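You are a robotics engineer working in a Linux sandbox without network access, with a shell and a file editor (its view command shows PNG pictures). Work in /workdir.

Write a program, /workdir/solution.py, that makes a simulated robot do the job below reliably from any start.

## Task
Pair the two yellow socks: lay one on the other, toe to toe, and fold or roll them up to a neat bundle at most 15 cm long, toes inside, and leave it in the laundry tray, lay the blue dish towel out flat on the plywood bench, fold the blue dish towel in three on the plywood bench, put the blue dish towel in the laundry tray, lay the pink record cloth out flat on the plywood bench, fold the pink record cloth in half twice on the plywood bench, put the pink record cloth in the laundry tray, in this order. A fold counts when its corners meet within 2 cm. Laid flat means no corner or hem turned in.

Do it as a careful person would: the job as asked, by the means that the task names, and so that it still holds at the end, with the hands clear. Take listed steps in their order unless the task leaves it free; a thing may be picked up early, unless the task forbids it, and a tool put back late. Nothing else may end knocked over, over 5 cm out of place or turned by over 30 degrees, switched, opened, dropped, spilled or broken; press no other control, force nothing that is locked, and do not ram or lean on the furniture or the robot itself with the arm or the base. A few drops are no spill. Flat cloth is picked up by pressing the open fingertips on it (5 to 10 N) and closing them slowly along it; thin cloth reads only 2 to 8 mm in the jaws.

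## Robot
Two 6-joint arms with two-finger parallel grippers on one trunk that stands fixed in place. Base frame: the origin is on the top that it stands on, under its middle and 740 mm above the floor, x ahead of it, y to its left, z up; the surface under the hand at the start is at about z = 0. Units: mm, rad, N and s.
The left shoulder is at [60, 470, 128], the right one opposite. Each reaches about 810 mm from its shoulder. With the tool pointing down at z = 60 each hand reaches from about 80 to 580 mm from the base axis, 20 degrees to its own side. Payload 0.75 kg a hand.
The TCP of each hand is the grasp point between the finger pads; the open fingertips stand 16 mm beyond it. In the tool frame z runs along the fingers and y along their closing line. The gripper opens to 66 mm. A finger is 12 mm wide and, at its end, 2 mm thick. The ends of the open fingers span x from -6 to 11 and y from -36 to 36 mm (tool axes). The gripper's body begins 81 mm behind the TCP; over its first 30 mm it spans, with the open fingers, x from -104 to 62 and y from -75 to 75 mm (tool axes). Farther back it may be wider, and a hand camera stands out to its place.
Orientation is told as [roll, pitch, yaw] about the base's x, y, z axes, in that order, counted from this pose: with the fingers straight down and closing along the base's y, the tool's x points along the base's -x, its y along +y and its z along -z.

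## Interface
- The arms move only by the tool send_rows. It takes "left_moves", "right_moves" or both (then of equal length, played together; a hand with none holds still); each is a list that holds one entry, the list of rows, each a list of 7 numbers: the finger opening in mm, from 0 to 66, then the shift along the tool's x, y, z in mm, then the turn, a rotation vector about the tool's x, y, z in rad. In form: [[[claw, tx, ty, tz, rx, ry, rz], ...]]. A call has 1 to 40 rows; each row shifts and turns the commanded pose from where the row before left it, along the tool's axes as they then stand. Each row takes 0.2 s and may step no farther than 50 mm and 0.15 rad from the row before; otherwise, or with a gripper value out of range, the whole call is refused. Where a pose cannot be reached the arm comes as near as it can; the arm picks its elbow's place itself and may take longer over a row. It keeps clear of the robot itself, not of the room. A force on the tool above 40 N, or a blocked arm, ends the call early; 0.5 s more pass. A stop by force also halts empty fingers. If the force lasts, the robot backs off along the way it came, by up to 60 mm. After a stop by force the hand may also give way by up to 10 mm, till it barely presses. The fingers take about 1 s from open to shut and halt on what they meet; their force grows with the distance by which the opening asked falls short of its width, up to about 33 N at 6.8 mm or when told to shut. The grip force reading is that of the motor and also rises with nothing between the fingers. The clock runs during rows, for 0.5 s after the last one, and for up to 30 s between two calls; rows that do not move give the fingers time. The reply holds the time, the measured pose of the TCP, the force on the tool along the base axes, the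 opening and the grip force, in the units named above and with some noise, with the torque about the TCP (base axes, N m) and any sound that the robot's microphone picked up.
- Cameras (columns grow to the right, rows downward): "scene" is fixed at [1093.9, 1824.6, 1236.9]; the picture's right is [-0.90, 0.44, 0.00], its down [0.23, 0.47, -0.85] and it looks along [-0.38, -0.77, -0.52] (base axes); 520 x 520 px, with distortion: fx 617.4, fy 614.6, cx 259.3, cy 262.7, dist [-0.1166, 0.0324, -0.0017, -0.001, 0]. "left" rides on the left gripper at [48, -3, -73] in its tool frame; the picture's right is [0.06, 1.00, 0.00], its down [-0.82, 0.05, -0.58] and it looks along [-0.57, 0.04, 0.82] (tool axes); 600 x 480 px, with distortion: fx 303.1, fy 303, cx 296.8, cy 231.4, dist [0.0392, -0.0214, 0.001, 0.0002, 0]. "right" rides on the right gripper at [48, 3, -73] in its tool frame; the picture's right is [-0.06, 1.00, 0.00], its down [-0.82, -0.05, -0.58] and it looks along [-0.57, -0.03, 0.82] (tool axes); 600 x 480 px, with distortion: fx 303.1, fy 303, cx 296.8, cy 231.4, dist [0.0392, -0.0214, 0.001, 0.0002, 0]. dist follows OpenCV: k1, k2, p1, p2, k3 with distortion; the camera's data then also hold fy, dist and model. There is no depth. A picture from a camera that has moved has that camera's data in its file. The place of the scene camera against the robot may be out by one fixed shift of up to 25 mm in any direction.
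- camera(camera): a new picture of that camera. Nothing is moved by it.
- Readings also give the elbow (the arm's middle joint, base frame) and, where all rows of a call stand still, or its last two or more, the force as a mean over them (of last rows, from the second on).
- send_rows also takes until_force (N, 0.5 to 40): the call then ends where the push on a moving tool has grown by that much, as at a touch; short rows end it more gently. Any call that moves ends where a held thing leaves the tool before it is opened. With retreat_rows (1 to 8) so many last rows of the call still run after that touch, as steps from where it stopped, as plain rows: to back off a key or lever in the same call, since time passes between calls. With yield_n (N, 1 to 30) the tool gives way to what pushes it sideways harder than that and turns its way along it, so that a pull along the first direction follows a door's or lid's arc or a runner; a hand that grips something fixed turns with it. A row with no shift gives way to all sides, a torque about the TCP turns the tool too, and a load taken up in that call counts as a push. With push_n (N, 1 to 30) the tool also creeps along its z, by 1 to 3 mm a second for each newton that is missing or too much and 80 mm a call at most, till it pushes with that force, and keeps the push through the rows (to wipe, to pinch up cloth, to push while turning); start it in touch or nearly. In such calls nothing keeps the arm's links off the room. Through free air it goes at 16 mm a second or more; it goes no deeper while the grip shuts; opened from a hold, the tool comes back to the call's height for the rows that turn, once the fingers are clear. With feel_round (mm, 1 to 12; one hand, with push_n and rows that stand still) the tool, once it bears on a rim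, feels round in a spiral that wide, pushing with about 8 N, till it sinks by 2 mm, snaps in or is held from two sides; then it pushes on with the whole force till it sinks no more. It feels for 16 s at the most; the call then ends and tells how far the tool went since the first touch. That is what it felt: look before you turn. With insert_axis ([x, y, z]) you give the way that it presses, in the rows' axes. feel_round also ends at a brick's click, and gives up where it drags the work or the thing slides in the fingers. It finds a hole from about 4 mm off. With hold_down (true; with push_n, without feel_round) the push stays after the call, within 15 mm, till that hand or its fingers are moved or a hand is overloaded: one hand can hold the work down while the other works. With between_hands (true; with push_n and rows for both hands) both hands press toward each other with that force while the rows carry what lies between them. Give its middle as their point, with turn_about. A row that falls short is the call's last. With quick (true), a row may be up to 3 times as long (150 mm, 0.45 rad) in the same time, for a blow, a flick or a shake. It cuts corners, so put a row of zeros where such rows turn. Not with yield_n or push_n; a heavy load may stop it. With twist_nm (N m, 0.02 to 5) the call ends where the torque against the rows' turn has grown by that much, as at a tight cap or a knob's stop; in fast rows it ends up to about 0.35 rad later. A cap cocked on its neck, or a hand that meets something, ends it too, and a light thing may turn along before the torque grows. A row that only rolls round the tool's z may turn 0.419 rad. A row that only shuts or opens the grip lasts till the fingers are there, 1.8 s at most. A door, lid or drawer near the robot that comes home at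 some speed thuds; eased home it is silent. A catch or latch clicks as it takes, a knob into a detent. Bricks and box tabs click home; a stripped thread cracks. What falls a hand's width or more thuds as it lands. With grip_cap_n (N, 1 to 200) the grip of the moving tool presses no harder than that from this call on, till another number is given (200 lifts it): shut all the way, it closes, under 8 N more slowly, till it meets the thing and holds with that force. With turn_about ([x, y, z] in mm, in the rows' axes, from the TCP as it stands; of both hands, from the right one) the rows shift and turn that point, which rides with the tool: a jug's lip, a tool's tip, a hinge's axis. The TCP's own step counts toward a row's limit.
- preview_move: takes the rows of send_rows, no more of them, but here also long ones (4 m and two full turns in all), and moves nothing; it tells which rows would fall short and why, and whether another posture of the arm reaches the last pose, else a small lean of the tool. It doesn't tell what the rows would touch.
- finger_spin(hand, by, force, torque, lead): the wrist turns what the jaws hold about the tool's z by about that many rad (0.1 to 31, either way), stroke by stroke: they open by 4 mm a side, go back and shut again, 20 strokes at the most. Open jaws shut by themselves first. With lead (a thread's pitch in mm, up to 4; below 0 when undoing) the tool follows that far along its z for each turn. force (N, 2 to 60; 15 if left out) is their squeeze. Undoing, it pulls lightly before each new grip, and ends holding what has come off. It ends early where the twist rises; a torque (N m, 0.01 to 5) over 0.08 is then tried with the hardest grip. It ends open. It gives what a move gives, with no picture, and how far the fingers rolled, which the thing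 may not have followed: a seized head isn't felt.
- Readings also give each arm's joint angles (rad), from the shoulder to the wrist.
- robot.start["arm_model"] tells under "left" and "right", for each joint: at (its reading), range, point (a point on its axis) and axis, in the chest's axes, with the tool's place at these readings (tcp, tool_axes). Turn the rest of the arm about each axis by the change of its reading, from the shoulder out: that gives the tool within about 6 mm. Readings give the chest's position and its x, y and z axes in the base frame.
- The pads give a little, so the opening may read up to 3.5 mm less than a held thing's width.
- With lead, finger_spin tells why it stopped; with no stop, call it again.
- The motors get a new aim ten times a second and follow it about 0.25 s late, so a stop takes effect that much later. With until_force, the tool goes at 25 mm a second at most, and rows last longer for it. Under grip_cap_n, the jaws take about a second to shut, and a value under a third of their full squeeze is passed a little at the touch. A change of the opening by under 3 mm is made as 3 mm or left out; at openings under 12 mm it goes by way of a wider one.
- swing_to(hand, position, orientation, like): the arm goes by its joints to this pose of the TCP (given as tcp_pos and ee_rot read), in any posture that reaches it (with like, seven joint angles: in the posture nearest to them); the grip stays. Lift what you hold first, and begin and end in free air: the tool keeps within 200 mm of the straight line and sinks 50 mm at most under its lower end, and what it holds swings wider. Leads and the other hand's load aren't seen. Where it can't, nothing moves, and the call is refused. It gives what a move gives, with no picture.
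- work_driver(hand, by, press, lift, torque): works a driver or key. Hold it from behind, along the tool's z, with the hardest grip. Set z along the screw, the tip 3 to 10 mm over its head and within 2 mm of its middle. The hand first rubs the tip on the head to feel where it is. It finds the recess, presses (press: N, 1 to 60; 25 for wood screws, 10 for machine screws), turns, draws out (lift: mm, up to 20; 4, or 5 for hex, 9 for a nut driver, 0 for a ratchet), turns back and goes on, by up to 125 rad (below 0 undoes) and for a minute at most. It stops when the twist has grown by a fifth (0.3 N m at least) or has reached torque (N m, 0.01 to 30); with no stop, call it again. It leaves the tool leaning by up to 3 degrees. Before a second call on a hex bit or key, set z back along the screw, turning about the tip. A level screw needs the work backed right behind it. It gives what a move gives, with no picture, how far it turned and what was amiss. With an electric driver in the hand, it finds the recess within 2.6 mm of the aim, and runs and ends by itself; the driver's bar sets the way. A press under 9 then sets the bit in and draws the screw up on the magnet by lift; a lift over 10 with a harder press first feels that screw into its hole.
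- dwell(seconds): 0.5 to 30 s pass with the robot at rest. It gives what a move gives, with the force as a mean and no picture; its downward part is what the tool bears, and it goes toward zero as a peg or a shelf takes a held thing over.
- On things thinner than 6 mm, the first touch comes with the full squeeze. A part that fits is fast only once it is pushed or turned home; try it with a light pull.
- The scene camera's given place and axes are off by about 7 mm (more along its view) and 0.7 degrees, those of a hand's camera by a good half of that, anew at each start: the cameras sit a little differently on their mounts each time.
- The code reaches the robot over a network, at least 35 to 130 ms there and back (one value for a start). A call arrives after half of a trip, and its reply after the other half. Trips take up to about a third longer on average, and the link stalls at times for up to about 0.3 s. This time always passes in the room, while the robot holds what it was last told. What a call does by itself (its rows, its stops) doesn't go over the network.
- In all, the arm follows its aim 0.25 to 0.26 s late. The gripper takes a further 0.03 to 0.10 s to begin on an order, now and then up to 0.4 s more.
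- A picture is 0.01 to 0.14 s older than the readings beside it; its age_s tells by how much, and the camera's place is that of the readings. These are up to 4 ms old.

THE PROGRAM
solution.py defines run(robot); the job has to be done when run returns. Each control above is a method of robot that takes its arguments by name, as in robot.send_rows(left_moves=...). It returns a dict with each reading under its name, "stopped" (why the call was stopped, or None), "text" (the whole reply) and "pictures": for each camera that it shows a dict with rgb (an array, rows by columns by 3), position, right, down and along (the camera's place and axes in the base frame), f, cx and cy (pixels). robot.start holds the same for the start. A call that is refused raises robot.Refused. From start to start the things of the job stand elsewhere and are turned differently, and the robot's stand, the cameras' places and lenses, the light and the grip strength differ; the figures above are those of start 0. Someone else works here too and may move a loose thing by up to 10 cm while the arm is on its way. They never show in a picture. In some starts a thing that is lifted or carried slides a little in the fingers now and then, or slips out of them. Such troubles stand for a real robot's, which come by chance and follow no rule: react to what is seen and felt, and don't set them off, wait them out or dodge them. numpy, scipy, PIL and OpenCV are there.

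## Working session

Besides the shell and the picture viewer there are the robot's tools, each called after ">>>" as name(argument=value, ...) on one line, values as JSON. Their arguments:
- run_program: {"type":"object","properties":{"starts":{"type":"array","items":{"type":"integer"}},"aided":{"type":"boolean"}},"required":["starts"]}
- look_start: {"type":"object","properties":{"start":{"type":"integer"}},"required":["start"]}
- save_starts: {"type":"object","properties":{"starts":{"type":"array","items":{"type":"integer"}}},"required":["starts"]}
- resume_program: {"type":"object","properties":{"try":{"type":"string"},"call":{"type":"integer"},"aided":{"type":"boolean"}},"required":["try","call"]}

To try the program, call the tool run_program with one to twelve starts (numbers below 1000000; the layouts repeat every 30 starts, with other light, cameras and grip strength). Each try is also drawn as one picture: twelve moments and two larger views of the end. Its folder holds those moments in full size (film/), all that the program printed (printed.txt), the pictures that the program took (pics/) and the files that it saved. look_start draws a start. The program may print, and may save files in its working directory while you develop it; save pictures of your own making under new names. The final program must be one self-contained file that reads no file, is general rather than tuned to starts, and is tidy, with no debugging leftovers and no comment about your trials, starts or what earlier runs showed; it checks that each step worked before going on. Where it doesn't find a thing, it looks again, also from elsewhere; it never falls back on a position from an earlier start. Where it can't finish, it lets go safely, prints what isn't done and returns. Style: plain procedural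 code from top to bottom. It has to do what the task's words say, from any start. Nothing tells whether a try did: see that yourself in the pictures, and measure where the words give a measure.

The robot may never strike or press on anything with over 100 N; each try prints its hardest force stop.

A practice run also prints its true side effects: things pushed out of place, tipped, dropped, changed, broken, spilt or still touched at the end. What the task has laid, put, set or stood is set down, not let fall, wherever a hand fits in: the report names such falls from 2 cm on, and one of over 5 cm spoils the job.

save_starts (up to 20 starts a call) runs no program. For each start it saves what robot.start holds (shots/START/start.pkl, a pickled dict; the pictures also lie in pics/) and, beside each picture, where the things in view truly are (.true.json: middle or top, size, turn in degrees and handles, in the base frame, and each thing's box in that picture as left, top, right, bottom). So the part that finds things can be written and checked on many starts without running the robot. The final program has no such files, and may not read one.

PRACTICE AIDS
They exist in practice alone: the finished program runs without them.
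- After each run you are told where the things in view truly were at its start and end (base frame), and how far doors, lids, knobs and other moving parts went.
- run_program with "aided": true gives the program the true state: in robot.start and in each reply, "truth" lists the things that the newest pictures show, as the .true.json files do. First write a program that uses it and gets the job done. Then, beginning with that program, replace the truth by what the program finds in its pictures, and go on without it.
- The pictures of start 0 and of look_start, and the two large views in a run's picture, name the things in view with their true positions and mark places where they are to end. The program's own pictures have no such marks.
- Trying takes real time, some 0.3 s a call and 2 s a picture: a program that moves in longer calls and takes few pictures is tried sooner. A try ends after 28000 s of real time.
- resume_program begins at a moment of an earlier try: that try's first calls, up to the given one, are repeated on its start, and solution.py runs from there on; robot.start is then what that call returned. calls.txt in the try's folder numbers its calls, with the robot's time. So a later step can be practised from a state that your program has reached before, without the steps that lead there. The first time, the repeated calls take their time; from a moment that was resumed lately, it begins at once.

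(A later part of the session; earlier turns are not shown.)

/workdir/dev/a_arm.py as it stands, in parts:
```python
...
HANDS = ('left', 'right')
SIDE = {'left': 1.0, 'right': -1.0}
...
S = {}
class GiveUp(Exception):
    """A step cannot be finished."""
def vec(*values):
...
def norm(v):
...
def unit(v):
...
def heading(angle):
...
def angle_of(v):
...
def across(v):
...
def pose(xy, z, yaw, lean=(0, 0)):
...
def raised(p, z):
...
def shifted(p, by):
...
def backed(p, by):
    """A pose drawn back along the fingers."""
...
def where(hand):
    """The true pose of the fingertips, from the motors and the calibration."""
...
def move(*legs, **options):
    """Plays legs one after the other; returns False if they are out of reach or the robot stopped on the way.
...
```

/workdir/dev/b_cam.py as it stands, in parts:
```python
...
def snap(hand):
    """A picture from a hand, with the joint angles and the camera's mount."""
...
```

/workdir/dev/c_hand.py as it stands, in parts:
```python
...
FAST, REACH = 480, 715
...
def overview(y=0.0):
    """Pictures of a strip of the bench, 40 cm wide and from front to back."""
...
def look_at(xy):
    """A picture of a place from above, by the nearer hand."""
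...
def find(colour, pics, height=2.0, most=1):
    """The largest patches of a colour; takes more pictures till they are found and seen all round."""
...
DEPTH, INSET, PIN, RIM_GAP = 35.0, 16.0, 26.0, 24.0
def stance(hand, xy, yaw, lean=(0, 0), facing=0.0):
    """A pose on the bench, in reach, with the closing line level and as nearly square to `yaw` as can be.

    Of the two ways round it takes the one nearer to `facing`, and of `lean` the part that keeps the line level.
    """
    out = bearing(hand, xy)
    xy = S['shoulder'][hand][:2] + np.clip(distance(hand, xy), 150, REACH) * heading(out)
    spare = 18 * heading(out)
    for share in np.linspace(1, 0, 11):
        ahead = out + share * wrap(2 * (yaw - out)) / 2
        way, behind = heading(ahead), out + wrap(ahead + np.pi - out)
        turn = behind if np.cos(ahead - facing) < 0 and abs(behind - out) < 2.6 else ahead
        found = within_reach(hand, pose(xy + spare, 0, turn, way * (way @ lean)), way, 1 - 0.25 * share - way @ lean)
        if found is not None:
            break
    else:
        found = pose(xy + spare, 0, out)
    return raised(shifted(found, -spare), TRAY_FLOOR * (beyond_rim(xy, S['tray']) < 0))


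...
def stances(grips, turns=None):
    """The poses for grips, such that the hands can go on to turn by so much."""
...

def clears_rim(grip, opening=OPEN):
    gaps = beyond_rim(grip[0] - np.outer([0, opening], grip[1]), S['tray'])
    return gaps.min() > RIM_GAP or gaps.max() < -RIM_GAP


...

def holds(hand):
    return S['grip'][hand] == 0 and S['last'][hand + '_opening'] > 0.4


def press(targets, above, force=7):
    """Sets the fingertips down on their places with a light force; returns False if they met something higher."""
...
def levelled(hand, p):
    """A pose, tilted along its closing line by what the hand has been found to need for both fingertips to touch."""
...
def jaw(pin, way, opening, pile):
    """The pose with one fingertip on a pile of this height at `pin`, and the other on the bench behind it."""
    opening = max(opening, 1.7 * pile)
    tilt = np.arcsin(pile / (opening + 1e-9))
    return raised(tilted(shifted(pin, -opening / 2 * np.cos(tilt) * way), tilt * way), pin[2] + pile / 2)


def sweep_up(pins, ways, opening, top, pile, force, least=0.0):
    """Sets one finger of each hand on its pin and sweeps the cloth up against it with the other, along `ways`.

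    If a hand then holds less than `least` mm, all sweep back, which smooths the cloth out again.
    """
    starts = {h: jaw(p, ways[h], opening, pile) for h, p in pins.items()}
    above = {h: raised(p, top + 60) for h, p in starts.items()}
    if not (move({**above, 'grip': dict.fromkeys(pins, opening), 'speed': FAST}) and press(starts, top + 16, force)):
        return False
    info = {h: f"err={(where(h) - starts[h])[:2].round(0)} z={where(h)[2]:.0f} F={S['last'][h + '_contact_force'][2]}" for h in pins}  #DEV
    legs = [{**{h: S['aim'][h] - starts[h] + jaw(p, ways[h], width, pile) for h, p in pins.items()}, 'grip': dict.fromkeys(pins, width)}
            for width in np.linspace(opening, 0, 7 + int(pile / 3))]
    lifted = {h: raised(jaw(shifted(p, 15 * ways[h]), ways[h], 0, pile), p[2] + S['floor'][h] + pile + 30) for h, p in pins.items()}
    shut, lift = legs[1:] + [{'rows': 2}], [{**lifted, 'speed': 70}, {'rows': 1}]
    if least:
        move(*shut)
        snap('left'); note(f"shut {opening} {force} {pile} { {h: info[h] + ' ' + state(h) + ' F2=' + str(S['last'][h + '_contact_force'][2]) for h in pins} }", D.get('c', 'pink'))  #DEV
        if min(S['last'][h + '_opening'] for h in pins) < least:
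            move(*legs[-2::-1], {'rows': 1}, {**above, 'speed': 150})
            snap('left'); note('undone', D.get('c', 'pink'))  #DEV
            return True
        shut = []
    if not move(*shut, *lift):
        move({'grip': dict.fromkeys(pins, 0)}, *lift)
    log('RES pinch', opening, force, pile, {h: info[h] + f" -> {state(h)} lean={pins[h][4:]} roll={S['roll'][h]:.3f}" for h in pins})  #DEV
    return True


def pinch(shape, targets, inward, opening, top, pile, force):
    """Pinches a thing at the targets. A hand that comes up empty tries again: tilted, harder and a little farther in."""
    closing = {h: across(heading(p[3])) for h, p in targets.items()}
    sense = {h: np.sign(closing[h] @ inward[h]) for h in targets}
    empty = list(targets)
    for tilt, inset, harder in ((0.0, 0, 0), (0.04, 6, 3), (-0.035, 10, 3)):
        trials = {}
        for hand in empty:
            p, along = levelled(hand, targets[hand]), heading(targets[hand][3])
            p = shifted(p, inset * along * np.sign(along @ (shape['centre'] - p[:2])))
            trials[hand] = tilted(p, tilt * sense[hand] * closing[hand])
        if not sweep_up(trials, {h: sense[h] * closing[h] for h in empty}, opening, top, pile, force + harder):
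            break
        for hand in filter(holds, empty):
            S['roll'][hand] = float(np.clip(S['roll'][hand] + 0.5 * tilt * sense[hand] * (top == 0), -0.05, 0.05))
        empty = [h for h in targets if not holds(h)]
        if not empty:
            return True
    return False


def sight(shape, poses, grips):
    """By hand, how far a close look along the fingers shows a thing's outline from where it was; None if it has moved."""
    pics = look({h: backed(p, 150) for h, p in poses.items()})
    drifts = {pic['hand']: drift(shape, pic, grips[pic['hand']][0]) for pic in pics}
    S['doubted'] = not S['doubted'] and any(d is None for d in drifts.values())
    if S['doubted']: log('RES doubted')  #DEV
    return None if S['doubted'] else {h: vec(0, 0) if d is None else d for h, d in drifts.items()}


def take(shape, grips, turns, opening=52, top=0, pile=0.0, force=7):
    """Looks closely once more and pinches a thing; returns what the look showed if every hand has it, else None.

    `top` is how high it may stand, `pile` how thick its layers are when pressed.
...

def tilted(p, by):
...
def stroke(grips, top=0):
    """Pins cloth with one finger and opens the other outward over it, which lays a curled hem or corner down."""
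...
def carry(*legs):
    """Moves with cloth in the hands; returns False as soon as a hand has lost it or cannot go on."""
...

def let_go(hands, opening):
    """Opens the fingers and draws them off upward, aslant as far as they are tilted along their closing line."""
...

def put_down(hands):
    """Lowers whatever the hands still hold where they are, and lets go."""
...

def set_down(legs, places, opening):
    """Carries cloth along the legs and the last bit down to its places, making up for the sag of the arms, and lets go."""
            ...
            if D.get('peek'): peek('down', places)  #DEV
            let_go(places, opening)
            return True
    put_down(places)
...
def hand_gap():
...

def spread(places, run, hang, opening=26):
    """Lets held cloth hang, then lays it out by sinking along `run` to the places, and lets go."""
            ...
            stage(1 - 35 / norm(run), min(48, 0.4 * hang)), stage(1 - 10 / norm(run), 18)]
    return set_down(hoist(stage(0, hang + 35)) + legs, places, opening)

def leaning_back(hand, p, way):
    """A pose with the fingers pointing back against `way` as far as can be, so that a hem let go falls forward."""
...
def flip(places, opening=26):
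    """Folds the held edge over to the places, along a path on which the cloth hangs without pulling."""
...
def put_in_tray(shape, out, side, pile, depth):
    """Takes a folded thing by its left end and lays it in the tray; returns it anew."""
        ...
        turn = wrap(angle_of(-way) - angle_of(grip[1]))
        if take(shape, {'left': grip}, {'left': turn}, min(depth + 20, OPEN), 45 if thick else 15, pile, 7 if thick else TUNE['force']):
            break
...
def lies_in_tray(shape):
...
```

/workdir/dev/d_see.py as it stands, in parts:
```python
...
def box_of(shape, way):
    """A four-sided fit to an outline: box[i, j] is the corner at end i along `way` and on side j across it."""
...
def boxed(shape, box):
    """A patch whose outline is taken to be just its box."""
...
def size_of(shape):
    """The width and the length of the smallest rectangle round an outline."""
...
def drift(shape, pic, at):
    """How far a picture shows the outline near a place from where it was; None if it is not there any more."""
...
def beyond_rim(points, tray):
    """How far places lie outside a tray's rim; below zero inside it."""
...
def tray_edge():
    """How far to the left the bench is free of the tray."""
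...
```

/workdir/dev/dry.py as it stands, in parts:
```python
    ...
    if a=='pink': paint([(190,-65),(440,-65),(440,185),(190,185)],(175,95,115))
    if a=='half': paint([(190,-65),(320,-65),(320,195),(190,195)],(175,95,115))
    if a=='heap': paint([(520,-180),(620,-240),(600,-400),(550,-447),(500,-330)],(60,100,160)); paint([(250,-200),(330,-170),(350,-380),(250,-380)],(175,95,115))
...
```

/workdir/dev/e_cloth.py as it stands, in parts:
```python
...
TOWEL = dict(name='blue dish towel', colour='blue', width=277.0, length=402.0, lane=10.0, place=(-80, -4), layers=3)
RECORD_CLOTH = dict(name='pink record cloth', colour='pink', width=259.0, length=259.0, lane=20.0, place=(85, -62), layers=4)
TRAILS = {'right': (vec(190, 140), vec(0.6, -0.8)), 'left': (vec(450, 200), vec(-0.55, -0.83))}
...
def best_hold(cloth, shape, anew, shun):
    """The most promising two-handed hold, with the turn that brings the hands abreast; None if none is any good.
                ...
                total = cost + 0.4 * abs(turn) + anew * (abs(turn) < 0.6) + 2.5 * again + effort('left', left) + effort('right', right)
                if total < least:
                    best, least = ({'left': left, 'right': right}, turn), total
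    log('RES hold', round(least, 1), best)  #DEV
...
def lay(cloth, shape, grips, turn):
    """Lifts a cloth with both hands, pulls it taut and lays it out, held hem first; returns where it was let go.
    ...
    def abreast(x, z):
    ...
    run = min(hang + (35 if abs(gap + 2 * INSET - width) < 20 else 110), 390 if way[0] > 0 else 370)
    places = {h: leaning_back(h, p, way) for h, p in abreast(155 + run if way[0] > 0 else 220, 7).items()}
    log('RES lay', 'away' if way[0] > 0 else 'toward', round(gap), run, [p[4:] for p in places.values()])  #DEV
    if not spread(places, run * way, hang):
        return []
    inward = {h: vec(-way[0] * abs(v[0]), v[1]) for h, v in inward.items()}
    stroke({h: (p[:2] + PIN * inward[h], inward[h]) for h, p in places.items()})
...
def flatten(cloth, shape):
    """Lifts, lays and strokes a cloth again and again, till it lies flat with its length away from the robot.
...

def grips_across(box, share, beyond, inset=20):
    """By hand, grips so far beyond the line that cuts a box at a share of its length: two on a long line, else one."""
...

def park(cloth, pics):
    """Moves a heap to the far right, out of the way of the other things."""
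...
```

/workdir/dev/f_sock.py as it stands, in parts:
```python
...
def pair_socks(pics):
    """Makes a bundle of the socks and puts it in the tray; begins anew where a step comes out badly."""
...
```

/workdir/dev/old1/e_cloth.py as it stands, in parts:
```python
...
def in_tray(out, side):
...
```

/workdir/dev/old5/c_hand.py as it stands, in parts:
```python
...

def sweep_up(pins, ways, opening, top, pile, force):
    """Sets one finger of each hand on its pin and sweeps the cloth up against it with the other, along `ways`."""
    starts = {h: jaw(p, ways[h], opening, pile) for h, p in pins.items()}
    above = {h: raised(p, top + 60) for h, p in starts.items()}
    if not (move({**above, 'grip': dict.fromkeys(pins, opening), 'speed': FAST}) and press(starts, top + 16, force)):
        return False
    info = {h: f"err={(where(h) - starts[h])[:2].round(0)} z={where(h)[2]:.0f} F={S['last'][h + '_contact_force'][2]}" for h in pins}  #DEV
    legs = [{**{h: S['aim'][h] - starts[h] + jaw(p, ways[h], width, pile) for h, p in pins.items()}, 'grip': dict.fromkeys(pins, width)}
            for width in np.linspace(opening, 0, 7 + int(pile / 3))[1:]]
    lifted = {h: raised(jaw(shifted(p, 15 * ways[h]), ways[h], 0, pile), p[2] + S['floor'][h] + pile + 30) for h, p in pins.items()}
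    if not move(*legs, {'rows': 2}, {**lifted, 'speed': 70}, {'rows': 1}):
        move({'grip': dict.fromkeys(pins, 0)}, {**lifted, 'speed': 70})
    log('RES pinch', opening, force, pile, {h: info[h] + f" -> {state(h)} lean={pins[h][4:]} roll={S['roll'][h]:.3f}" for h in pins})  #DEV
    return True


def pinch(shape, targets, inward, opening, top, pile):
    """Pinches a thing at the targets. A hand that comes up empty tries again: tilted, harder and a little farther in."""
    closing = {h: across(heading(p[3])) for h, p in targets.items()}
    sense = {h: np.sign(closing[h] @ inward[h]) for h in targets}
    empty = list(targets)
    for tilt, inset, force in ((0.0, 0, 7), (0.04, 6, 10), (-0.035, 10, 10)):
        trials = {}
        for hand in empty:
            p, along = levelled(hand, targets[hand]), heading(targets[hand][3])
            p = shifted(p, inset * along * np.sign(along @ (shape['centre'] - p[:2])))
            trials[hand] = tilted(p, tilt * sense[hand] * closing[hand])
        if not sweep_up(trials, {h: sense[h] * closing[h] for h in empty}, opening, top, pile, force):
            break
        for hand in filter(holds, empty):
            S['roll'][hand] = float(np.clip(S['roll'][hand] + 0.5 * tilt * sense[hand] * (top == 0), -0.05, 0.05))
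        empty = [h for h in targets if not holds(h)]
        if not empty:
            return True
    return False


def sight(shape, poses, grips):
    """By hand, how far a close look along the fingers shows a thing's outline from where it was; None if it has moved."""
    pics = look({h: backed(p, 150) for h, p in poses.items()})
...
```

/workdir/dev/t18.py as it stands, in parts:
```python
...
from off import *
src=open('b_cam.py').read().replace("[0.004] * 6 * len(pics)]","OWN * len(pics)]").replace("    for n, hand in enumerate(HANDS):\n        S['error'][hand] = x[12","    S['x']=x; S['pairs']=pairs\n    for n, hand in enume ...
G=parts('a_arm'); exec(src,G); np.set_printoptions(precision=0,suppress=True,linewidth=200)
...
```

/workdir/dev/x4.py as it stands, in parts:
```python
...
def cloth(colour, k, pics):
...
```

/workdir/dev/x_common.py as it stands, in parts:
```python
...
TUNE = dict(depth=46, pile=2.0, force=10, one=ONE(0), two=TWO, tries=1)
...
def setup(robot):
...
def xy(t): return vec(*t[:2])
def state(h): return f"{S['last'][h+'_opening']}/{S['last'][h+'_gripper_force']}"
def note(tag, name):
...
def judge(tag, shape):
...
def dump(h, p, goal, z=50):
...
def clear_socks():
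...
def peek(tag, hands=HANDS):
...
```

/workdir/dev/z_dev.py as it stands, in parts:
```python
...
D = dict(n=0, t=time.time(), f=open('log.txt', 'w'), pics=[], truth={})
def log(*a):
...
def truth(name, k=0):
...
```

```bash
cd /workdir/dev; python3 - <<'E'
import re
def sub(f,a,b,n=1):
    s=open(f).read(); assert s.count(a)>=1,(f,a); open(f,'w').write(s.replace(a,b) if n==0 else s.replace(a,b,n))
def cut(f,a,b,new):
    s=open(f).read(); i=s.index(a); j=s.index(b,i); open(f,'w').write(s[:i]+new+s[j:])
c='c_hand.py'; e='e_cloth.py'
cut(c,'def sweep_up','def sight','''def sweep_up(pins, ways, opening, top, pile, force):
    """Sets one finger of each hand on its pin and sweeps the cloth up against it with the other, along `ways`."""
    starts = {h: jaw(p, ways[h], opening, pile) for h, p in pins.items()}
    above = {h: raised(p, top + 60) for h, p in starts.items()}
    if not (move({**above, 'grip': dict.fromkeys(pins, opening), 'speed': FAST}) and press(starts, top + 16, force)):
        return False
    info = {h: f"err={(where(h) - starts[h])[:2].round(0)} z={where(h)[2]:.0f} F={S['last'][h + '_contact_force'][2]}" for h in pins}  #DEV
    legs = [{**{h: S['aim'][h] - starts[h] + jaw(p, ways[h], width, pile) for h, p in pins.items()},
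             'grip': dict.fromkeys(pins, width)} for width in np.linspace(opening, 0, 7 + int(pile / 3))[1:]]
    lifted = {h: raised(shifted(p, 15 * ways[h]), p[2] + S['floor'][h] + pile + 30) for h, p in pins.items()}
    lift = {**{h: p + (jaw(p, ways[h], 0, pile) - p) * [0, 0, 0, 0, 1, 1] for h, p in lifted.items()}, 'speed': 70}, {'rows': 1}
    if not move(*legs, {'rows': 2}, *lift):
        move({'grip': dict.fromkeys(pins, 0)}, *lift)
    log('RES pinch', opening, force, pile, {h: info[h] + f" -> {state(h)} lean={pins[h][4:]} roll={S['roll'][h]:.3f}" for h in pins})  #DEV
    return True


def pinch(shape, targets, inward, opening, top, pile, tries):
    """Pinches a thing at the targets; a hand that comes up empty makes the next of the tries."""
    closing = {h: across(heading(p[3])) for h, p in targets.items()}
    sense = {h: np.sign(closing[h] @ inward[h]) for h in targets}
    empty = list(targets)
    for tilt, inset, force in tries:
        trials = {}
        for hand in empty:
            p, along = levelled(hand, targets[hand]), heading(targets[hand][3])
            p = shifted(p, inset * along * np.sign(along @ (shape['centre'] - p[:2])))
            trials[hand] = tilted(p, tilt * sense[hand] * closing[hand])
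        if not sweep_up(trials, {h: sense[h] * closing[h] for h in empty}, opening, top, pile, force):
            break
        for hand in filter(holds, empty):
            S['roll'][hand] = float(np.clip(S['roll'][hand] + 0.5 * tilt * sense[hand] * (top == 0), -0.05, 0.05))
        empty = [h for h in targets if not holds(h)]
        if not empty:
            return True
    return False


''')
sub(c,'''    lifted = {h: raised(shifted(p, 15 * ways[h]), p[2] + S['floor'][h] + pile + 30) for h, p in pins.items()}
    lift = {**{h: p + (jaw(p, ways[h], 0, pile) - p) * [0, 0, 0, 0, 1, 1] for h, p in lifted.items()}, 'speed': 70}, {'rows': 1}
''','''    lifted = {h: raised(jaw(shifted(p, 15 * ways[h]), ways[h], 0, pile), p[2] + S['floor'][h] + pile + 30) for h, p in pins.items()}
    lift = {**lifted, 'speed': 70}, {'rows': 1}
''')
sub(c,"def take(shape, grips, turns, opening=52, top=0, pile=0.0, force=7):","def take(shape, grips, turns, opening=52, top=0, pile=0.0, tries=TRIES):")
sub(c,"opening, top, pile, force):\n            return drifts","opening, top, pile, tries):\n            return drifts")
sub(c,"def holds(hand):","""# A try at a pinch: how much the closing line is tilted, how much farther in it is set, and how hard it is pressed.
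TRIES = [(0.0, 0, 7), (0.04, 6, 10), (-0.035, 10, 10)]


def holds(hand):""")
cut(c,'def let_go','def put_down','''def let_go(hands, opening, brush=None):
    """Opens the fingers and draws them off upward, aslant as far as they are tilted along their closing line.

    With a way to `brush` they first pass low over what they held, so that a hem cannot fall back on the cloth.
    """
    low, above = {}, {}
    for hand in hands:
        p, closing = S['aim'][hand], across(heading(S['aim'][hand][3]))
        aslant = closing * (closing @ p[4:])
        if brush is not None:
            low[hand] = p = tilted(raised(shifted(p, 48 * brush), p[2] + 13), -aslant)
        above[hand] = raised(shifted(p, -55 * aslant * (brush is None)), p[2] + 60)
    for attempt in range(3):
        if move({'grip': dict.fromkeys(hands, opening)}, *[{**low, 'speed': 100}] * bool(low), {**above, 'speed': 200}):
            break


''')
sub(c,"def set_down(legs, places, opening):","def set_down(legs, places, opening, brush=None):")
sub(c,"            let_go(places, opening)\n","            let_go(places, opening, brush)\n")
sub(c,"def spread(places, run, hang, opening=26):","def spread(places, run, hang, opening=26, brush=None):")
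sub(c,"+ legs, places, opening)","+ legs, places, opening, brush)")
sub(c,"45 if thick else 15, pile, 7 if thick else TUNE['force']):","45 if thick else 15, pile):")
sub(c,"def clears_rim(",'''def wrist_gap(grips, turn):
    """How far the two wrists stay apart while they look at these grips."""
    left, right = (backed(p, 300) for p in stances(grips, dict.fromkeys(HANDS, turn)).values())
    return norm((left - right)[:2])


def clears_rim(''')
sub(e,"                if total < least:\n","                if total < least and wrist_gap({'left': left, 'right': right}, turn) > 235:\n")
sub(e,"    if not spread(places, run * way, hang):\n        return []\n","    if not spread(places, run * way, hang, brush=way):\n        return []\n    if D.get('lay'): snap('left'); note('released', cloth['colour']); peek('released')  #DEV\n")
sub(e,"abreast(155 + run if","abreast(150 + run if")
cut(e,'def grips_across','def park','''RIDGE, FLAP_DEPTH = 44.0, 40.0


def grips_across(box, share, beyond):
    """By hand, grips near both sides of a box, so far beyond the line that cuts it at a share of its length."""
    line, inward = (1 - share) * box[0] + share * box[1], unit((box[1] - box[0]).sum(0))
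    line = line[np.argsort(-line[:, 1])] + beyond * inward
    return {h: (at + 20 * unit(line.mean(0) - at), inward) for h, at in zip(HANDS, line)}


def take_crease(shape, box, share):
    """Pinches a ridge up along the line at this share of a cloth's length; returns whether both hands have it."""
    grips = grips_across(box, share, RIDGE / 2)
    here = take(boxed(shape, box), grips, dict.fromkeys(grips, 0.0), RIDGE, tries=[(tilt, inset, 11) for tilt, inset, force in TRIES])
    note(f"fold {box.reshape(4, 2).round(0).tolist()} here {here}", shape['colour'])  #DEV
    return bool(here)


def fold_in_three(shape, way):
    """Takes a cloth a third along `way` and lays that crease on the far hem, the first third trailing on top."""
    box = box_of(shape, way)
    ends = grips_across(box, 1.0, 4 - RIDGE / 2)
    there = sight(boxed(shape, box), stances(ends, dict.fromkeys(ends, 0.0)), ends)
    if there and take_crease(shape, box, 1 / 3):
        places = {h: pose(at + there[h], 10, S['aim'][h][3], S['aim'][h][4:]) for h, (at, inward) in ends.items()}
        if flip({h: leaning_back(h, p, ends[h][1]) for h, p in places.items()}):
            snap('left'); note('laid', shape['colour'])  #DEV
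            stroke({h: (p[:2] - PIN * ends[h][1], -ends[h][1]) for h, p in places.items()})
    return find(shape['colour'], overview(shape['centre'][1]), 6.0)[0]


def fold_in_half(shape):
    """Lifts a cloth by its middle line till both halves hang, and lays them down with the crease away from the robot."""
    box, way, goal = box_of(shape, vec(1, 0)), vec(1, 0), vec(350, min(65, tray_edge() - 195))
    if take_crease(shape, box, 0.5):
        gap, turn = hand_gap(), -angle_of((box[1] - box[0]).sum(0))
        places = {h: pose(goal + vec(0, SIDE[h] * gap / 2), 8, p[3] + turn, p[4:]) for h, p in S['aim'].items()}
        if spread({h: leaning_back(h, p, way) for h, p in places.items()}, 200 * way, 115, 30):
            snap('left'); note('laid', shape['colour'])  #DEV
            stroke({h: (p[:2] - PIN * way, -way) for h, p in places.items()})
    return find(shape['colour'], overview(shape['centre'][1]), 6.0)[0]


def lay_flap(shape, far, inward):
    """Carries the held end of a cloth over to its far end, which it sights on the way, since the cloth may slide."""
    start, goal = S['aim']['left'], far - (TUNE['flap'] - TUNE['over']) * inward
    half = norm(goal - start[:2]) / 2 + 7
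    legs = [{'left': raised(shifted(start, share * (goal - start[:2])), TUNE['arc'] * rise * half), 'speed': 120}
            for share, rise in ((0.1, 0.5), (0.3, 0.72), (0.45, 0.76), (0.66, 0.62))]
    if not carry(*legs, {'rows': 1}):
        return put_down(['left'])
    slid = drift(dict(shape, window=25), snap('left'), far)
    note(f"over {slid}", shape['colour'])  #DEV
    goal = goal + (0 if slid is None else slid @ inward) * inward
    place = leaning_back('left', pose(goal, 11, start[3], start[4:]), inward)
    if set_down([{'left': raised(shifted(place, -8 * inward), 28), 'speed': 120}], {'left': place}, 30):
        snap('left'); note(f"laid {goal}", shape['colour']); peek('laid', ['left'])  #DEV
        stroke({'left': (goal - PIN * inward, -inward)}, 6)


def fold_over(shape):
    """Scoops up the right end of a cloth that is folded in half and lays it on the left end."""
    for attempt in range(3):
        box = box_of(shape, vec(0, 1))
        inward = unit((box[1] - box[0]).sum(0))
        near, far = box[:, 0] + TUNE['inset'] * unit((box[:, 1] - box[:, 0]).sum(0))
        grips = {'left': (near + TUNE['flap'] * inward, inward)}
        here = take(boxed(shape, box), grips, {'left': 0.0}, TUNE['flap'] + 18, 0, 2.0, TRIES[attempt:][:1])
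        peek('end', ['left']); note(f"fold {box.reshape(4, 2).round(0).tolist()} here {here}", shape['colour'])  #DEV
        if here:
            lay_flap(boxed(shape, box), far + here['left'], inward)
        shape = find(shape['colour'], overview(shape['centre'][1]), 7.0)[0]
        if here or size_of(shape)[1] < 240:
            break
    return shape


def has_size(shape, size):
    """Whether a folded cloth has the size and the square outline that it has when its corners meet."""
    miss = size_of(shape) - np.sort(size)
    judge(f"size {size_of(shape)} fill {shape['area'] / size_of(shape).prod():.2f}", shape)  #DEV
    return -24 < miss.min() and miss.max() < 30 and shape['area'] > 0.8 * size_of(shape).prod()


def fold_away(cloth, pics):
    """Lays a cloth out flat, folds it and puts it in the tray; begins anew where a step comes out badly."""
    shape = find(cloth['colour'], pics, 8.0)[0]
    for attempt in range(TUNE['tries']):
        shape, held = flatten(cloth, shape)
        if cloth is TOWEL:
            shape, size = fold_in_three(shape, vec(-held, 0)), (137, 280)
        else:
            shape, size = fold_in_half(shape), (130, 262)
            if has_size(shape, size):
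                shape, size = fold_over(shape), (132, 132)
        if has_size(shape, size):
            shape = put_in_tray(shape, *cloth['place'], *((2.0, 42) if cloth is TOWEL else TUNE['scoop']))
            if has_size(shape, size) and lies_in_tray(shape):
                return
    raise GiveUp('the %s does not stay folded' % cloth['name'])


''')
sub(e,"place=(85, -62)","place=(85, -54)")
cut('z_dev.py','TWO =','RNG','') if 0 else None
cut('x_common.py','TWO =','RNG',"TUNE = dict(flap=40, over=14, inset=55, arc=1.0, scoop=(2.0, 38), tries=1)\n")
E
cat > x6.py <<'E'
def main(robot):
    s, pics = setup(robot); D['cap'] = 440
    layouts = (19, 20, 23, 24, 3, 8, 16, 27, 6, 14, 10, 11); k = layouts.index(s) if s in layouts else 0
    TUNE.update(flap=(34, 44)[k % 2], inset=(48, 65)[k // 2 % 2], scoop=((2.0, 34), (3.5, 44), (3.5, 34), (2.0, 44))[(k + k // 4) % 4]); log('RES', s, TUNE)
    order = 'pb' if k else 'bp'
    if order[0] != 'p': park(RECORD_CLOTH, pics)
    clear_socks()
    D['lay'] = k < 2
    for k in order:
        try:
            fold_away(TOWEL if k == 'b' else RECORD_CLOTH, look_at(xy(truth('blue' if k == 'b' else 'pink')['centre'])))
            log('RES done', k, S['last']['time_s'])
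        except GiveUp as e:
            log('RES gaveup', k, e); put_down(HANDS); overview()
            t = truth('blue' if k == 'b' else 'pink')
            if beyond_rim(xy(t['centre']), S['tray']) > -60: dump('left', xy(t['centre']), in_tray(85, -20))
E
cat > x7.py <<'E'
def main(robot):
    s, pics = setup(robot); global has_size; has_size = lambda *a: True; log('RES', s)
    import sys
    if 'blue' in sys.argv:
        sh = find('blue', overview())[0]
        lay(TOWEL, sh, *best_hold(TOWEL, sh, 0, []))
        for w in (1, -1): fold_in_three(sh, vec(w, 0))
        put_in_tray(find('pink', pics)[0], 85, 88, 15.0, 50)
    if 'pink' in sys.argv:
        sh = find('pink', overview())[0]; lay(RECORD_CLOTH, sh, *best_hold(RECORD_CLOTH, sh, 0, [vec(0, 0)]))
        sh, held = flatten(RECORD_CLOTH, sh)
        fold_in_half(sh)
    if 'half' in sys.argv:
        sh = find('pink', overview())[0]; fold_over(sh); put_in_tray(sh, 85, -52, 2.0, 36)
    if 'sock' in sys.argv: clear_socks(); pair_socks(overview(60))
E
sed -i "s/paint(\[(190,-65),(320,-65),(320,195),(190,195)\]/paint([(220,-100),(350,-100),(350,160),(220,160)]/" dry.py
python3 build.py x7; ls ../shots | head -3; for a in half pink blue; do python3 dry.py 0 $a; echo == $a; grep -A100 "^RES [0-9]" /tmp/dry/log.txt | cut -c1-210 | head -${N:-34}; done
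```

```text
0
1
10
== half
RES 0
[22] rows=6 t=10.9 real=2   | l [370. 215. 340.] [-1.57  0.08 -0.17] lag[ 0. -0. -0.] Fz=10 op=66.0/0 | r [ 370. -215.  340.] [1.57 0.08 0.17] lag[ 0.  0. -0.] Fz=10 op=66.0/0
[23] cam left
[24] cam right
[25] rows=5 t=12.5 real=2   | l [270. 440. 260.] [-0.3  0.  -0. ] lag[-0. -0. -0.] Fz=10 op=66.0/0 | r [196. -68. 320.] [1.24 0.02 0.05] lag[0. 0. 0.] Fz=10 op=66.0/0
[26] cam right
[27] rows=7 t=14.5 real=2   | l [286. -60. 150.] [ 0.    0.11 -0.11] lag[ 0. -0.  0.] Fz=10 op=66.0/0 | r [ 270. -440.  260.] [0.3 0.  0. ] lag[-0.  0. -0.] Fz=10 op=66.0/0
[28] cam left
    drift left [-2.  0.] 0.99
[29] rows=1 t=15.2 real=2   | l [293. -89.  60.] [ 0.    0.12 -0.1 ] lag[ 0. -0.  0.] Fz=10 op=58.0/0
[30] rows=1 t=15.9 real=2   | l [293. -89.  18.] [ 0.    0.09 -0.05] lag[ 0. -0.  0.] Fz=10 op=58.0/0
[31] rows=3 t=17.1 real=2   | l [292. -86.  -3.] [ 0.    0.08 -0.02] lag[ 0. -0.  0.] Fz=10 op=58.0/0
[32] rows=15 t=20.7 real=2   | l [293. -46.  28.] [0.   0.26 0.19] lag[ 0. -0.  0.] Fz=10 op=2/20
RES pinch 58 7 2.0 {'left': 'err=[-1.  3.] z=-3 F=10 -> 2/20 lean=[0.06 0.  ] roll=0.000'}
[33] cam left
RES fold [[350.0, -100.0], [220.0, -100.0], [350.0, 160.0], [220.0, 160.0]] here {'left': array([-2.,  0.])} view 0 t 20.7 [[416, -369, 1], [390, -295, 1], [405, -178, 1], [388, -298, 36]] open 0.28 top 55.0 si
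[34] rows=9 t=23.1 real=2   | l [293.  73.  60.] [0.   0.06 0.63] lag[ 0. -0. -0.] Fz=10 op=2/20
[35] cam left
    drift left [-2. -2.] 0.98
RES over [-2. -2.] view 0 t 23.1 [[416, -369, 1], [390, -295, 1], [405, -178, 1], [388, -298, 36]] open 0.28 top 55.0 size None
[36] rows=5 t=24.7 real=2   | l [293. 124.  28.] [0.   0.06 0.03] lag[ 0. -0. -0.] Fz=10 op=2/20
[37] rows=2 t=25.6 real=2   | l [293. 132.   7.] [0.   0.06 0.03] lag[ 0. -0. -0.] Fz=10 op=2/20
RES down {'left': array([-0., -0., -4.])}
[38] rows=3 t=26.8 real=2   | l [293. 130.  67.] [0.   0.06 0.03] lag[ 0. -0. -0.] Fz=10 op=30.0/0
[39] cam left
RES laid [293. 132.] view 0 t 26.8 [[416, -369, 1], [390, -295, 1], [405, -178, 1], [388, -298, 36]] open 0.28 top 55.0 size None
[40] cam left
[41] rows=2 t=27.8 real=2   | l [293. 106.  66.] [0.   0.   0.03] lag[ 0. -0. -0.] Fz=10 op=4.0/0
[42] rows=1 t=28.6 real=2   | l [293. 106.  24.] [0.   0.   0.03] lag[ 0. -0. -0.] Fz=10 op=4.0/0
[43] rows=3 t=29.8 real=2   | l [291. 109. -10.] [0.   0.   0.03] lag[ 0. -0. -0.] Fz=10 op=4.0/0
[44] rows=11 t=32.6 real=2   | l [291. 140.  66.] [0.   0.   0.03] lag[ 0. -0. -0.] Fz=10 op=66.0/0
[45] rows=6 t=34.4 real=2   | l [370. 245. 340.] [-1.57  0.08 -0.17] lag[-0.  0. -0.] Fz=10 op=66.0/0 | r [ 370. -185.  340.] [1.57 0.08 0.17] lag[ 0. -0. -0.] Fz=10 op=66.0/0
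[46] cam left
[47] cam right
== pink
RES 0
[22] rows=6 t=10.9 real=2   | l [370. 215. 340.] [-1.57  0.08 -0.17] lag[ 0. -0. -0.] Fz=10 op=66.0/0 | r [ 370. -215.  340.] [1.57 0.08 0.17] lag[ 0.  0. -0.] Fz=10 op=66.0/0
[23] cam left
[24] cam right
[25] rows=5 t=12.5 real=2   | l [270. 440. 260.] [-0.3  0.  -0. ] lag[-0. -0. -0.] Fz=10 op=66.0/0 | r [184. -69. 320.] [1.27 0.01 0.05] lag[0. 0. 0.] Fz=10 op=66.0/0
[26] cam right
RES hold -5.0 ({'left': (array([405.  , 169.21]), array([-1.  , -0.01])), 'right': (array([405., -50.]), array([-1., -0.]))}, 4.171234668781665e-06)
[27] rows=5 t=14.1 real=2   | l [405. 196. 148.] [-1.56  0.   -0.18] lag[ 0. -0.  0.] Fz=10 op=66.0/0 | r [405. -77. 148.] [1.57 0.   0.18] lag[0. 0. 0.] Fz=10 op=66.0/0
[28] cam left
[29] cam right
    drift left [0. 0.] 0.99
    drift right [0. 0.] 0.99
[30] rows=1 t=14.8 real=2   | l [431. 169.  60.] [-1.56  0.   -0.18] lag[ 0. -0.  0.] Fz=10 op=52.0/0 | r [431. -50.  60.] [1.57 0.   0.18] lag[0. 0. 0.] Fz=10 op=52.0/0
[31] rows=1 t=15.6 real=2   | l [431. 169.  18.] [-1.56  0.   -0.18] lag[ 0. -0.  0.] Fz=10 op=52.0/0 | r [431. -50.  18.] [1.57 0.   0.18] lag[0. 0. 0.] Fz=10 op=52.0/0
[32] rows=3 t=16.8 real=2   | l [429. 171.  -4.] [-1.56  0.   -0.18] lag[ 0. -0.  0.] Fz=10 op=52.0/0 | r [429. -52.  -4.] [1.57 0.   0.18] lag[0. 0. 0.] Fz=10 op=52.0/0
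[33] rows=12 t=19.8 real=2   | l [390. 169.  26.] [-1.56  0.   -0.18] lag[ 0. -0.  0.] Fz=10 op=2/20 | r [390. -50.  26.] [1.57 0.   0.18] lag[0. 0. 0.] Fz=10 op=2/20
RES pinch 52 7 0.0 {'left': 'err=[-2.  2.] z=-4 F=10 -> 2/20 lean=[ 0.   -0.18] roll=0.000', 'right': 'err=[-2. -2.] z=-4 F=10 -> 2/20 lean=[-0.    0.18] roll=0.000'}
RES lay toward 223 259.0 [array([ 0.6 , -0.18]), array([0.6 , 0.18])]
[34] rows=17 t=23.8 real=2   | l [230. 132.  25.] [-1.56  0.6  -0.18] lag[ 0. -0.  0.] Fz=10 op=2/20 | r [230. -92.  25.] [1.57 0.6  0.18] lag[0. 0. 0.] Fz=10 op=2/20
[35] rows=2 t=24.8 real=2   | l [220. 132.   3.] [-1.56  0.6  -0.18] lag[ 0. -0.  0.] Fz=10 op=2/20 | r [220. -92.   3.] [1.57 0.6  0.18] lag[0. 0. 0.] Fz=10 op=2/20
RES down {'left': array([-0., -0., -4.]), 'right': array([ 0.,  0., -4.])}
[36] rows=8 t=27.0 real=2   | l [172. 132.  76.] [-1.56  0.   -0.18] lag[ 0. -0.  0.] Fz=10 op=26.0/0 | r [172. -92.  76.] [ 1.57 -0.    0.18] lag[0. 0. 0.] Fz=10 op=26.0/0
[37] rows=3 t=28.2 real=2   | l [246. 131.  60.] [-1.58 -0.03 -0.18] lag[ 0. -0.  0.] Fz=10 op=4.0/0 | r [246. -92.  60.] [ 1.57 -0.03  0.18] lag[0. 0. 0.] Fz=10 op=4.0/0
[38] rows=1 t=28.9 real=2   | l [246. 131.  18.] [-1.58 -0.03 -0.18] lag[ 0. -0.  0.] Fz=10 op=4.0/0 | r [246. -92.  18.] [ 1.57 -0.03  0.18] lag[0. 0. 0.] Fz=10 op=4.0/0
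[39] rows=3 t=30.1 real=2   | l [245. 134. -10.] [-1.58 -0.03 -0.18] lag[ 0. -0.  0.] Fz=10 op=4.0/0 | r [245. -94. -10.] [ 1.57 -0.03  0.18] lag[0. 0. 0.] Fz=10 op=4.0/0
[40] rows=11 t=32.9 real=2   | l [214. 134.  60.] [-1.58 -0.03 -0.18] lag[ 0. -0.  0.] Fz=10 op=66.0/0 | r [214. -94.  60.] [ 1.57 -0.03  0.18] lag[0. 0. 0.] Fz=10 op=66.0/0
RES flatten 0 share 0.95 view 0 t 32.9 [[416, -369, 1], [390, -295, 1], [405, -178, 1], [388, -298, 36]] open 0.28 top 55.0 size None
RES flat? [[250.0, 250.0], [250.0, 251.0]] 4.5 []
[41] rows=4 t=34.2 real=2   | l [337. 195. 147.] [-1.57  0.   -0.2 ] lag[ 0. -0. -0.] Fz=10 op=66.0/0 | r [337. -76. 147.] [ 1.57 -0.    0.2 ] lag[0. 0. 0.] Fz=10 op=66.0/0
[42] cam left
[43] cam right
    drift left [2. 2.] 0.99
    drift right [ 0. -2.] 1.0
[44] rows=1 t=35.0 real=2   | l [317. 167.  60.] [-1.57  0.   -0.2 ] lag[ 0. -0. -0.] Fz=10 op=44.0/0 | r [315. -48.  60.] [ 1.57 -0.    0.2 ] lag[0. 0. 0.] Fz=10 op=44.0/0
== blue
RES 0
[22] rows=6 t=10.9 real=2   | l [370. 215. 340.] [-1.57  0.08 -0.17] lag[ 0. -0. -0.] Fz=10 op=66.0/0 | r [ 370. -215.  340.] [1.57 0.08 0.17] lag[ 0.  0. -0.] Fz=10 op=66.0/0
[23] cam left
[24] cam right
[25] rows=5 t=12.5 real=2   | l [270. 440. 260.] [-0.3  0.  -0. ] lag[-0. -0. -0.] Fz=10 op=66.0/0 | r [ 477. -112.  295.] [0.71 0.3  0.26] lag[ 0. -0.  0.] Fz=10 op=66.0/0
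[26] cam right
RES hold -5.3 ({'left': (array([523. , 127.4]), array([-1.  ,  0.01])), 'right': (array([ 523., -114.]), array([-1., -0.]))}, 7.07222018414555e-06)
[27] rows=6 t=14.2 real=2   | l [523. 154. 148.] [-1.58 -0.   -0.18] lag[ 0. -0.  0.] Fz=10 op=66.0/0 | r [ 523. -141.  148.] [ 1.57 -0.    0.18] lag[0. 0. 0.] Fz=10 op=66.0/0
[28] cam left
[29] cam right
    drift left [2. 2.] 1.0
    drift right [2. 0.] 1.0
[30] rows=1 t=14.9 real=2   | l [551. 129.  60.] [-1.58 -0.   -0.18] lag[ 0. -0.  0.] Fz=10 op=52.0/0 | r [ 551. -114.   60.] [1.57 0.02 0.2 ] lag[0. 0. 0.] Fz=10 op=52.0/0
[31] rows=1 t=15.7 real=2   | l [551. 129.  18.] [-1.58 -0.   -0.18] lag[ 0. -0.  0.] Fz=10 op=52.0/0 | r [ 551. -114.   18.] [ 1.57 -0.    0.18] lag[0. 0. 0.] Fz=10 op=52.0/0
[32] rows=3 t=16.9 real=2   | l [549. 131.  -4.] [-1.58 -0.   -0.18] lag[ 0. -0.  0.] Fz=10 op=52.0/0 | r [ 549. -116.   -4.] [ 1.57 -0.    0.18] lag[0. 0. 0.] Fz=10 op=52.0/0
[33] rows=12 t=19.9 real=2   | l [510. 130.  26.] [-1.58 -0.   -0.18] lag[ 0. -0.  0.] Fz=10 op=2/20 | r [ 510. -114.   26.] [ 1.57 -0.    0.18] lag[0. 0. 0.] Fz=10 op=2/20
RES pinch 52 7 0.0 {'left': 'err=[-2.  2.] z=-4 F=10 -> 2/20 lean=[-0.   -0.18] roll=0.000', 'right': 'err=[-2. -2.] z=-4 F=10 -> 2/20 lean=[-0.    0.18] roll=0.000'}
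RES lay toward 244 370 [array([ 0.6 , -0.18]), array([0.6 , 0.18])]
[34] rows=23 t=25.1 real=2   | l [230. 132.  25.] [-1.58  0.6  -0.18] lag[-0. -0.  0.] Fz=10 op=2/20 | r [ 230. -112.   25.] [1.57 0.6  0.18] lag[0. 0. 0.] Fz=10 op=2/20
[35] rows=2 t=26.1 real=2   | l [220. 132.   3.] [-1.58  0.6  -0.18] lag[-0. -0.  0.] Fz=10 op=2/20 | r [ 220. -112.    3.] [1.57 0.6  0.18] lag[0. 0. 0.] Fz=10 op=2/20
RES down {'left': array([-0., -0., -4.]), 'right': array([-0.,  0., -4.])}
[36] rows=8 t=28.3 real=2   | l [172. 132.  76.] [-1.58 -0.   -0.17] lag[-0. -0.  0.] Fz=10 op=26.0/0 | r [ 172. -112.   76.] [ 1.57 -0.    0.18] lag[0. 0. 0.] Fz=10 op=26.0/0
[37] rows=3 t=29.5 real=2   | l [246. 132.  60.] [-1.56 -0.03 -0.18] lag[-0. -0.  0.] Fz=10 op=4.0/0 | r [ 246. -112.   60.] [ 1.57 -0.03  0.18] lag[0. 0. 0.] Fz=10 op=4.0/0
[38] rows=1 t=30.2 real=2   | l [246. 132.  18.] [-1.56 -0.03 -0.18] lag[-0. -0.  0.] Fz=10 op=4.0/0 | r [ 246. -112.   18.] [ 1.57 -0.03  0.18] lag[0. 0. 0.] Fz=10 op=4.0/0
[39] rows=3 t=31.4 real=2   | l [245. 135. -10.] [-1.56 -0.03 -0.18] lag[-0. -0.  0.] Fz=10 op=4.0/0 | r [ 245. -115.  -10.] [ 1.57 -0.03  0.18] lag[0. 0. 0.] Fz=10 op=4.0/0
[40] rows=11 t=34.1 real=2   | l [214. 135.  60.] [-1.56 -0.03 -0.18] lag[-0. -0.  0.] Fz=10 op=66.0/0 | r [ 214. -115.   60.] [ 1.57 -0.03  0.18] lag[0. 0. 0.] Fz=10 op=66.0/0
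[41] rows=6 t=35.9 real=2   | l [540. 150. 148.] [-1.58  0.02 -0.2 ] lag[-0. -0.  0.] Fz=10 op=66.0/0 | r [ 540. -141.  147.] [1.57 0.03 0.23] lag[ 0. -0.  0.] Fz=10 op=66.0/0
[42] cam left
[43] cam right
    drift left [2. 2.] 0.99
    drift right [ 4. -2.] 0.99
[44] rows=4 t=37.2 real=2   | l [316. 152. 148.] [-1.58 -0.   -0.18] lag[-0. -0.  0.] Fz=10 op=66.0/0 | r [ 316. -137.  148.] [1.57 0.   0.18] lag[0. 0. 0.] Fz=10 op=66.0/0
[45] cam left
[46] cam right
```

```bash
cd /workdir/dev; cat > ed.py <<'E'
def sub(f,a,b,n=1):
    s=open(f).read(); assert s.count(a)>=1,(f,a); open(f,'w').write(s.replace(a,b) if n==0 else s.replace(a,b,n))
def cut(f,a,b,new):
    s=open(f).read(); i=s.index(a); j=s.index(b,i); open(f,'w').write(s[:i]+new+s[j:])
a_,b_,c,d,e,f,g='a_arm.py','b_cam.py','c_hand.py','d_see.py','e_cloth.py','f_sock.py','g_run.py'
E
python3 - <<'E'
from ed import *
sub(c,"opening = max(opening, 1.7 * pile)\n    tilt = np.arcsin(pile / (opening + 1e-9))","opening = max(opening, 1.7 * pile, 11 * (pile > 0))\n    tilt = np.arcsin(pile / (opening + 1e-9))")
sub(c,"    spare = 18 * heading(out)\n","    spare = (18 + 18 * max(np.sin(out - yaw), 0)) * heading(out)\n")
sub(e,"pose(goal, 11, start[3], start[4:]), inward)","pose(goal, 11, start[3], start[4:] - inward * (inward @ start[4:])), inward)")
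sub(e,"vec(350, min(65, tray_edge() - 195))","vec(342, min(65, tray_edge() - 185))")
E
sed -i "s/paint(\[(220,-100),(350,-100),(350,160),(220,160)\]/paint([(212,-95),(342,-95),(342,165),(212,165)]/" dry.py
python3 build.py x7; for a in half; do python3 dry.py 0 $a; echo == $a; grep -A100 "^RES [0-9]" /tmp/dry/log.txt | grep -v cam| cut -c1-150 | head -42; done; for a in pink blue sock; do python3 dry.py 0 $a; grep -c "unreach" /tmp/dry/log.txt; tail -2 /tmp/dry/log.txt | cut -c1-200; done; python3 - <<'E'
import numpy as np
# sign check: inward = heading(yaw - pi/2); far side when inward . heading(out) < 0
for out,inw in ((-1.1,(0,1)),(-1.1,(0,-1))):
    yaw=np.arctan2(inw[1],inw[0])+np.pi/2; print(np.sin(out-yaw), np.dot(inw,(np.cos(out),np.sin(out))))
E
```

```text
== half
RES 0
[22] rows=6 t=10.9 real=2   | l [370. 215. 340.] [-1.57  0.08 -0.17] lag[ 0. -0. -0.] Fz=10 op=66.0/0 | r [ 370. -215.  340.] [1.57 0.08 0.17] lag[ 0.
[25] rows=5 t=12.5 real=2   | l [270. 440. 260.] [-0.3  0.  -0. ] lag[-0. -0. -0.] Fz=10 op=66.0/0 | r [196. -73. 320.] [1.24 0.02 0.05] lag[0. 0. 0.]
[27] rows=7 t=14.5 real=2   | l [260. -54. 148.] [-0.    0.18 -0.  ] lag[ 0. -0.  0.] Fz=10 op=66.0/0 | r [ 270. -440.  260.] [ 0.3 -0.   0. ] lag[-0.
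    drift left [0. 0.] 1.0
[29] rows=2 t=15.5 real=2   | l [287. -83.  60.] [-0.    0.2  -0.02] lag[ 0. -0.  0.] Fz=10 op=58.0/0
[30] rows=1 t=16.2 real=2   | l [287. -83.  18.] [-0.    0.19  0.01] lag[ 0. -0.  0.] Fz=10 op=58.0/0
[31] rows=3 t=17.4 real=2   | l [286. -81.  -3.] [-0.    0.18  0.03] lag[ 0. -0.  0.] Fz=10 op=58.0/0
[32] rows=12 t=20.4 real=2   | l [287. -45.  28.] [-0.    0.18  0.18] lag[ 0. -0.  0.] Fz=10 op=2/20
RES pinch 58 7 2.0 {'left': 'err=[-1.  3.] z=-3 F=10 -> 2/20 lean=[ 0.18 -0.  ] roll=0.000'}
RES fold [[342.0, -94.0], [212.0, -94.0], [342.0, 166.0], [212.0, 164.0]] here {'left': array([0., 0.])} view 0 t 20.4 [[416, -369, 1], [390, -295, 1]
[34] rows=9 t=22.8 real=2   | l [287.  77.  62.] [-0.    0.18  0.18] lag[ 0. -0.  0.] Fz=10 op=2/20
    drift left [0. 0.] 1.0
RES over [0. 0.] view 0 t 22.8 [[416, -369, 1], [390, -295, 1], [405, -178, 1], [388, -298, 36]] open 0.28 top 55.0 size None
[36] rows=6 t=24.6 real=2   | l [287. 132.  28.] [-0.    0.18 -0.6 ] lag[ 0. -0. -0.] Fz=10 op=2/20
[37] rows=2 t=25.6 real=2   | l [287. 140.   7.] [-0.    0.18 -0.6 ] lag[ 0. -0. -0.] Fz=10 op=2/20
RES down {'left': array([ 0., -0., -4.])}
[38] rows=3 t=26.8 real=2   | l [287. 173.  67.] [-0.    0.18 -0.6 ] lag[ 0. -0. -0.] Fz=10 op=30.0/0
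RES laid [287.   139.85] view 0 t 26.8 [[416, -369, 1], [390, -295, 1], [405, -178, 1], [388, -298, 36]] open 0.28 top 55.0 size None
[41] rows=3 t=28.0 real=2   | l [287. 114.  66.] [-0.   -0.    0.03] lag[ 0. -0. -0.] Fz=10 op=4.0/0
[42] rows=1 t=28.8 real=2   | l [287. 114.  24.] [-0.   -0.    0.03] lag[ 0. -0. -0.] Fz=10 op=4.0/0
[43] rows=3 t=30.0 real=2   | l [285. 116. -10.] [-0.   -0.    0.03] lag[ 0. -0. -0.] Fz=10 op=4.0/0
[44] rows=11 t=32.8 real=2   | l [285. 147.  66.] [-0.   -0.    0.03] lag[ 0. -0. -0.] Fz=10 op=66.0/0
[45] rows=6 t=34.5 real=2   | l [370. 250. 340.] [-1.57  0.08 -0.17] lag[ 0. -0. -0.] Fz=10 op=66.0/0 | r [ 370. -180.  340.] [1.57 0.08 0.17] lag[0. 
[48] rows=5 t=36.0 real=2   | l [193.  75. 320.] [-1.25 -0.    0.  ] lag[ 0. -0. -0.] Fz=10 op=66.0/0 | r [ 270. -440.  260.] [ 0.3 -0.   0. ] lag[-0.
[50] rows=9 t=38.3 real=2   | l [404. 487. 360.] [ 1.57  0.12 -0.  ] lag[ 0. -0. -0.] Fz=10 op=66.0/0
[52] rows=9 t=40.6 real=2   | l [404. 377. 360.] [-1.57  0.12 -0.  ] lag[ 0. -0. -0.] Fz=10 op=66.0/0
RES tray (array([438., 450.]), np.float64(0.0)) 0.48 [488.0, 440.0, 18.0] 85.0
[54] rows=5 t=42.1 real=3   | l [277. 130. 165.] [ 0. -0. -0.] lag[ 0. -0.  0.] Fz=10 op=66.0/0
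    drift left [-2. -2.] 0.99
[56] rows=1 t=42.9 real=3   | l [275. 156.  75.] [ 0.   -0.   -0.04] lag[ 0. -0.  0.] Fz=10 op=56.0/0
[57] rows=1 t=43.6 real=3   | l [275. 156.  21.] [ 0.   -0.   -0.04] lag[ 0. -0.  0.] Fz=10 op=56.0/0
[58] rows=3 t=44.8 real=3   | l [273. 158. -15.] [ 0.   -0.   -0.04] lag[ 0. -0.  0.] Fz=10 op=56.0/0
[59] rows=12 t=47.7 real=3   | l [275. 118.  22.] [ 0.    0.   -0.18] lag[ 0. -0.  0.] Fz=10 op=2/20
RES pinch 56 7 2.0 {'left': 'err=[-2.  2.] z=-15 F=10 -> 2/20 lean=[0. 0.] roll=0.000'}
RES scooped view 0 t 47.7 [[416, -369, 1], [390, -295, 1], [405, -178, 1], [388, -298, 36]] open 0.28 top 55.0 size None
[61] rows=20 t=52.2 real=3   | l [523. 478.  36.] [ 0.   0.  -0.6] lag[ 0. -0.  0.] Fz=10 op=2/20
[62] rows=2 t=53.1 real=3   | l [523. 493.   7.] [ 0.   0.  -0.6] lag[ 0. -0.  0.] Fz=10 op=2/20
RES down {'left': array([ -0.,   0., -10.])}
[63] rows=3 t=54.2 real=3   | l [523. 526.  67.] [ 0.   0.  -0.6] lag[ 0. -0.  0.] Fz=10 op=56.0/0
[65] rows=7 t=56.1 real=3   | l [388. 505. 360.] [1.57 0.12 0.  ] lag[ 0. -0.  0.] Fz=10 op=66.0/0
[67] rows=9 t=58.4 real=3   | l [388. 395. 360.] [-1.57  0.12  0.  ] lag[ 0. -0.  0.] Fz=10 op=66.0/0
0
[65] cam left
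RES end wall 18:08:10
0
RES tray (array([462., 450.]), np.float64(0.0)) 0.48 [488.0, 440.0, 18.0] 85.0
RES end wall 18:08:15
crashed, see log
0
RES crashed <run_path>.GiveUp: the socks do not stay in a bundle
RES end wall 18:08:23
0.8912073600614351 -0.8912073600614354
-0.8912073600614354 0.8912073600614354
```

```bash
cd /workdir/dev; python3 build.py x6
```

```text
(no output)
```

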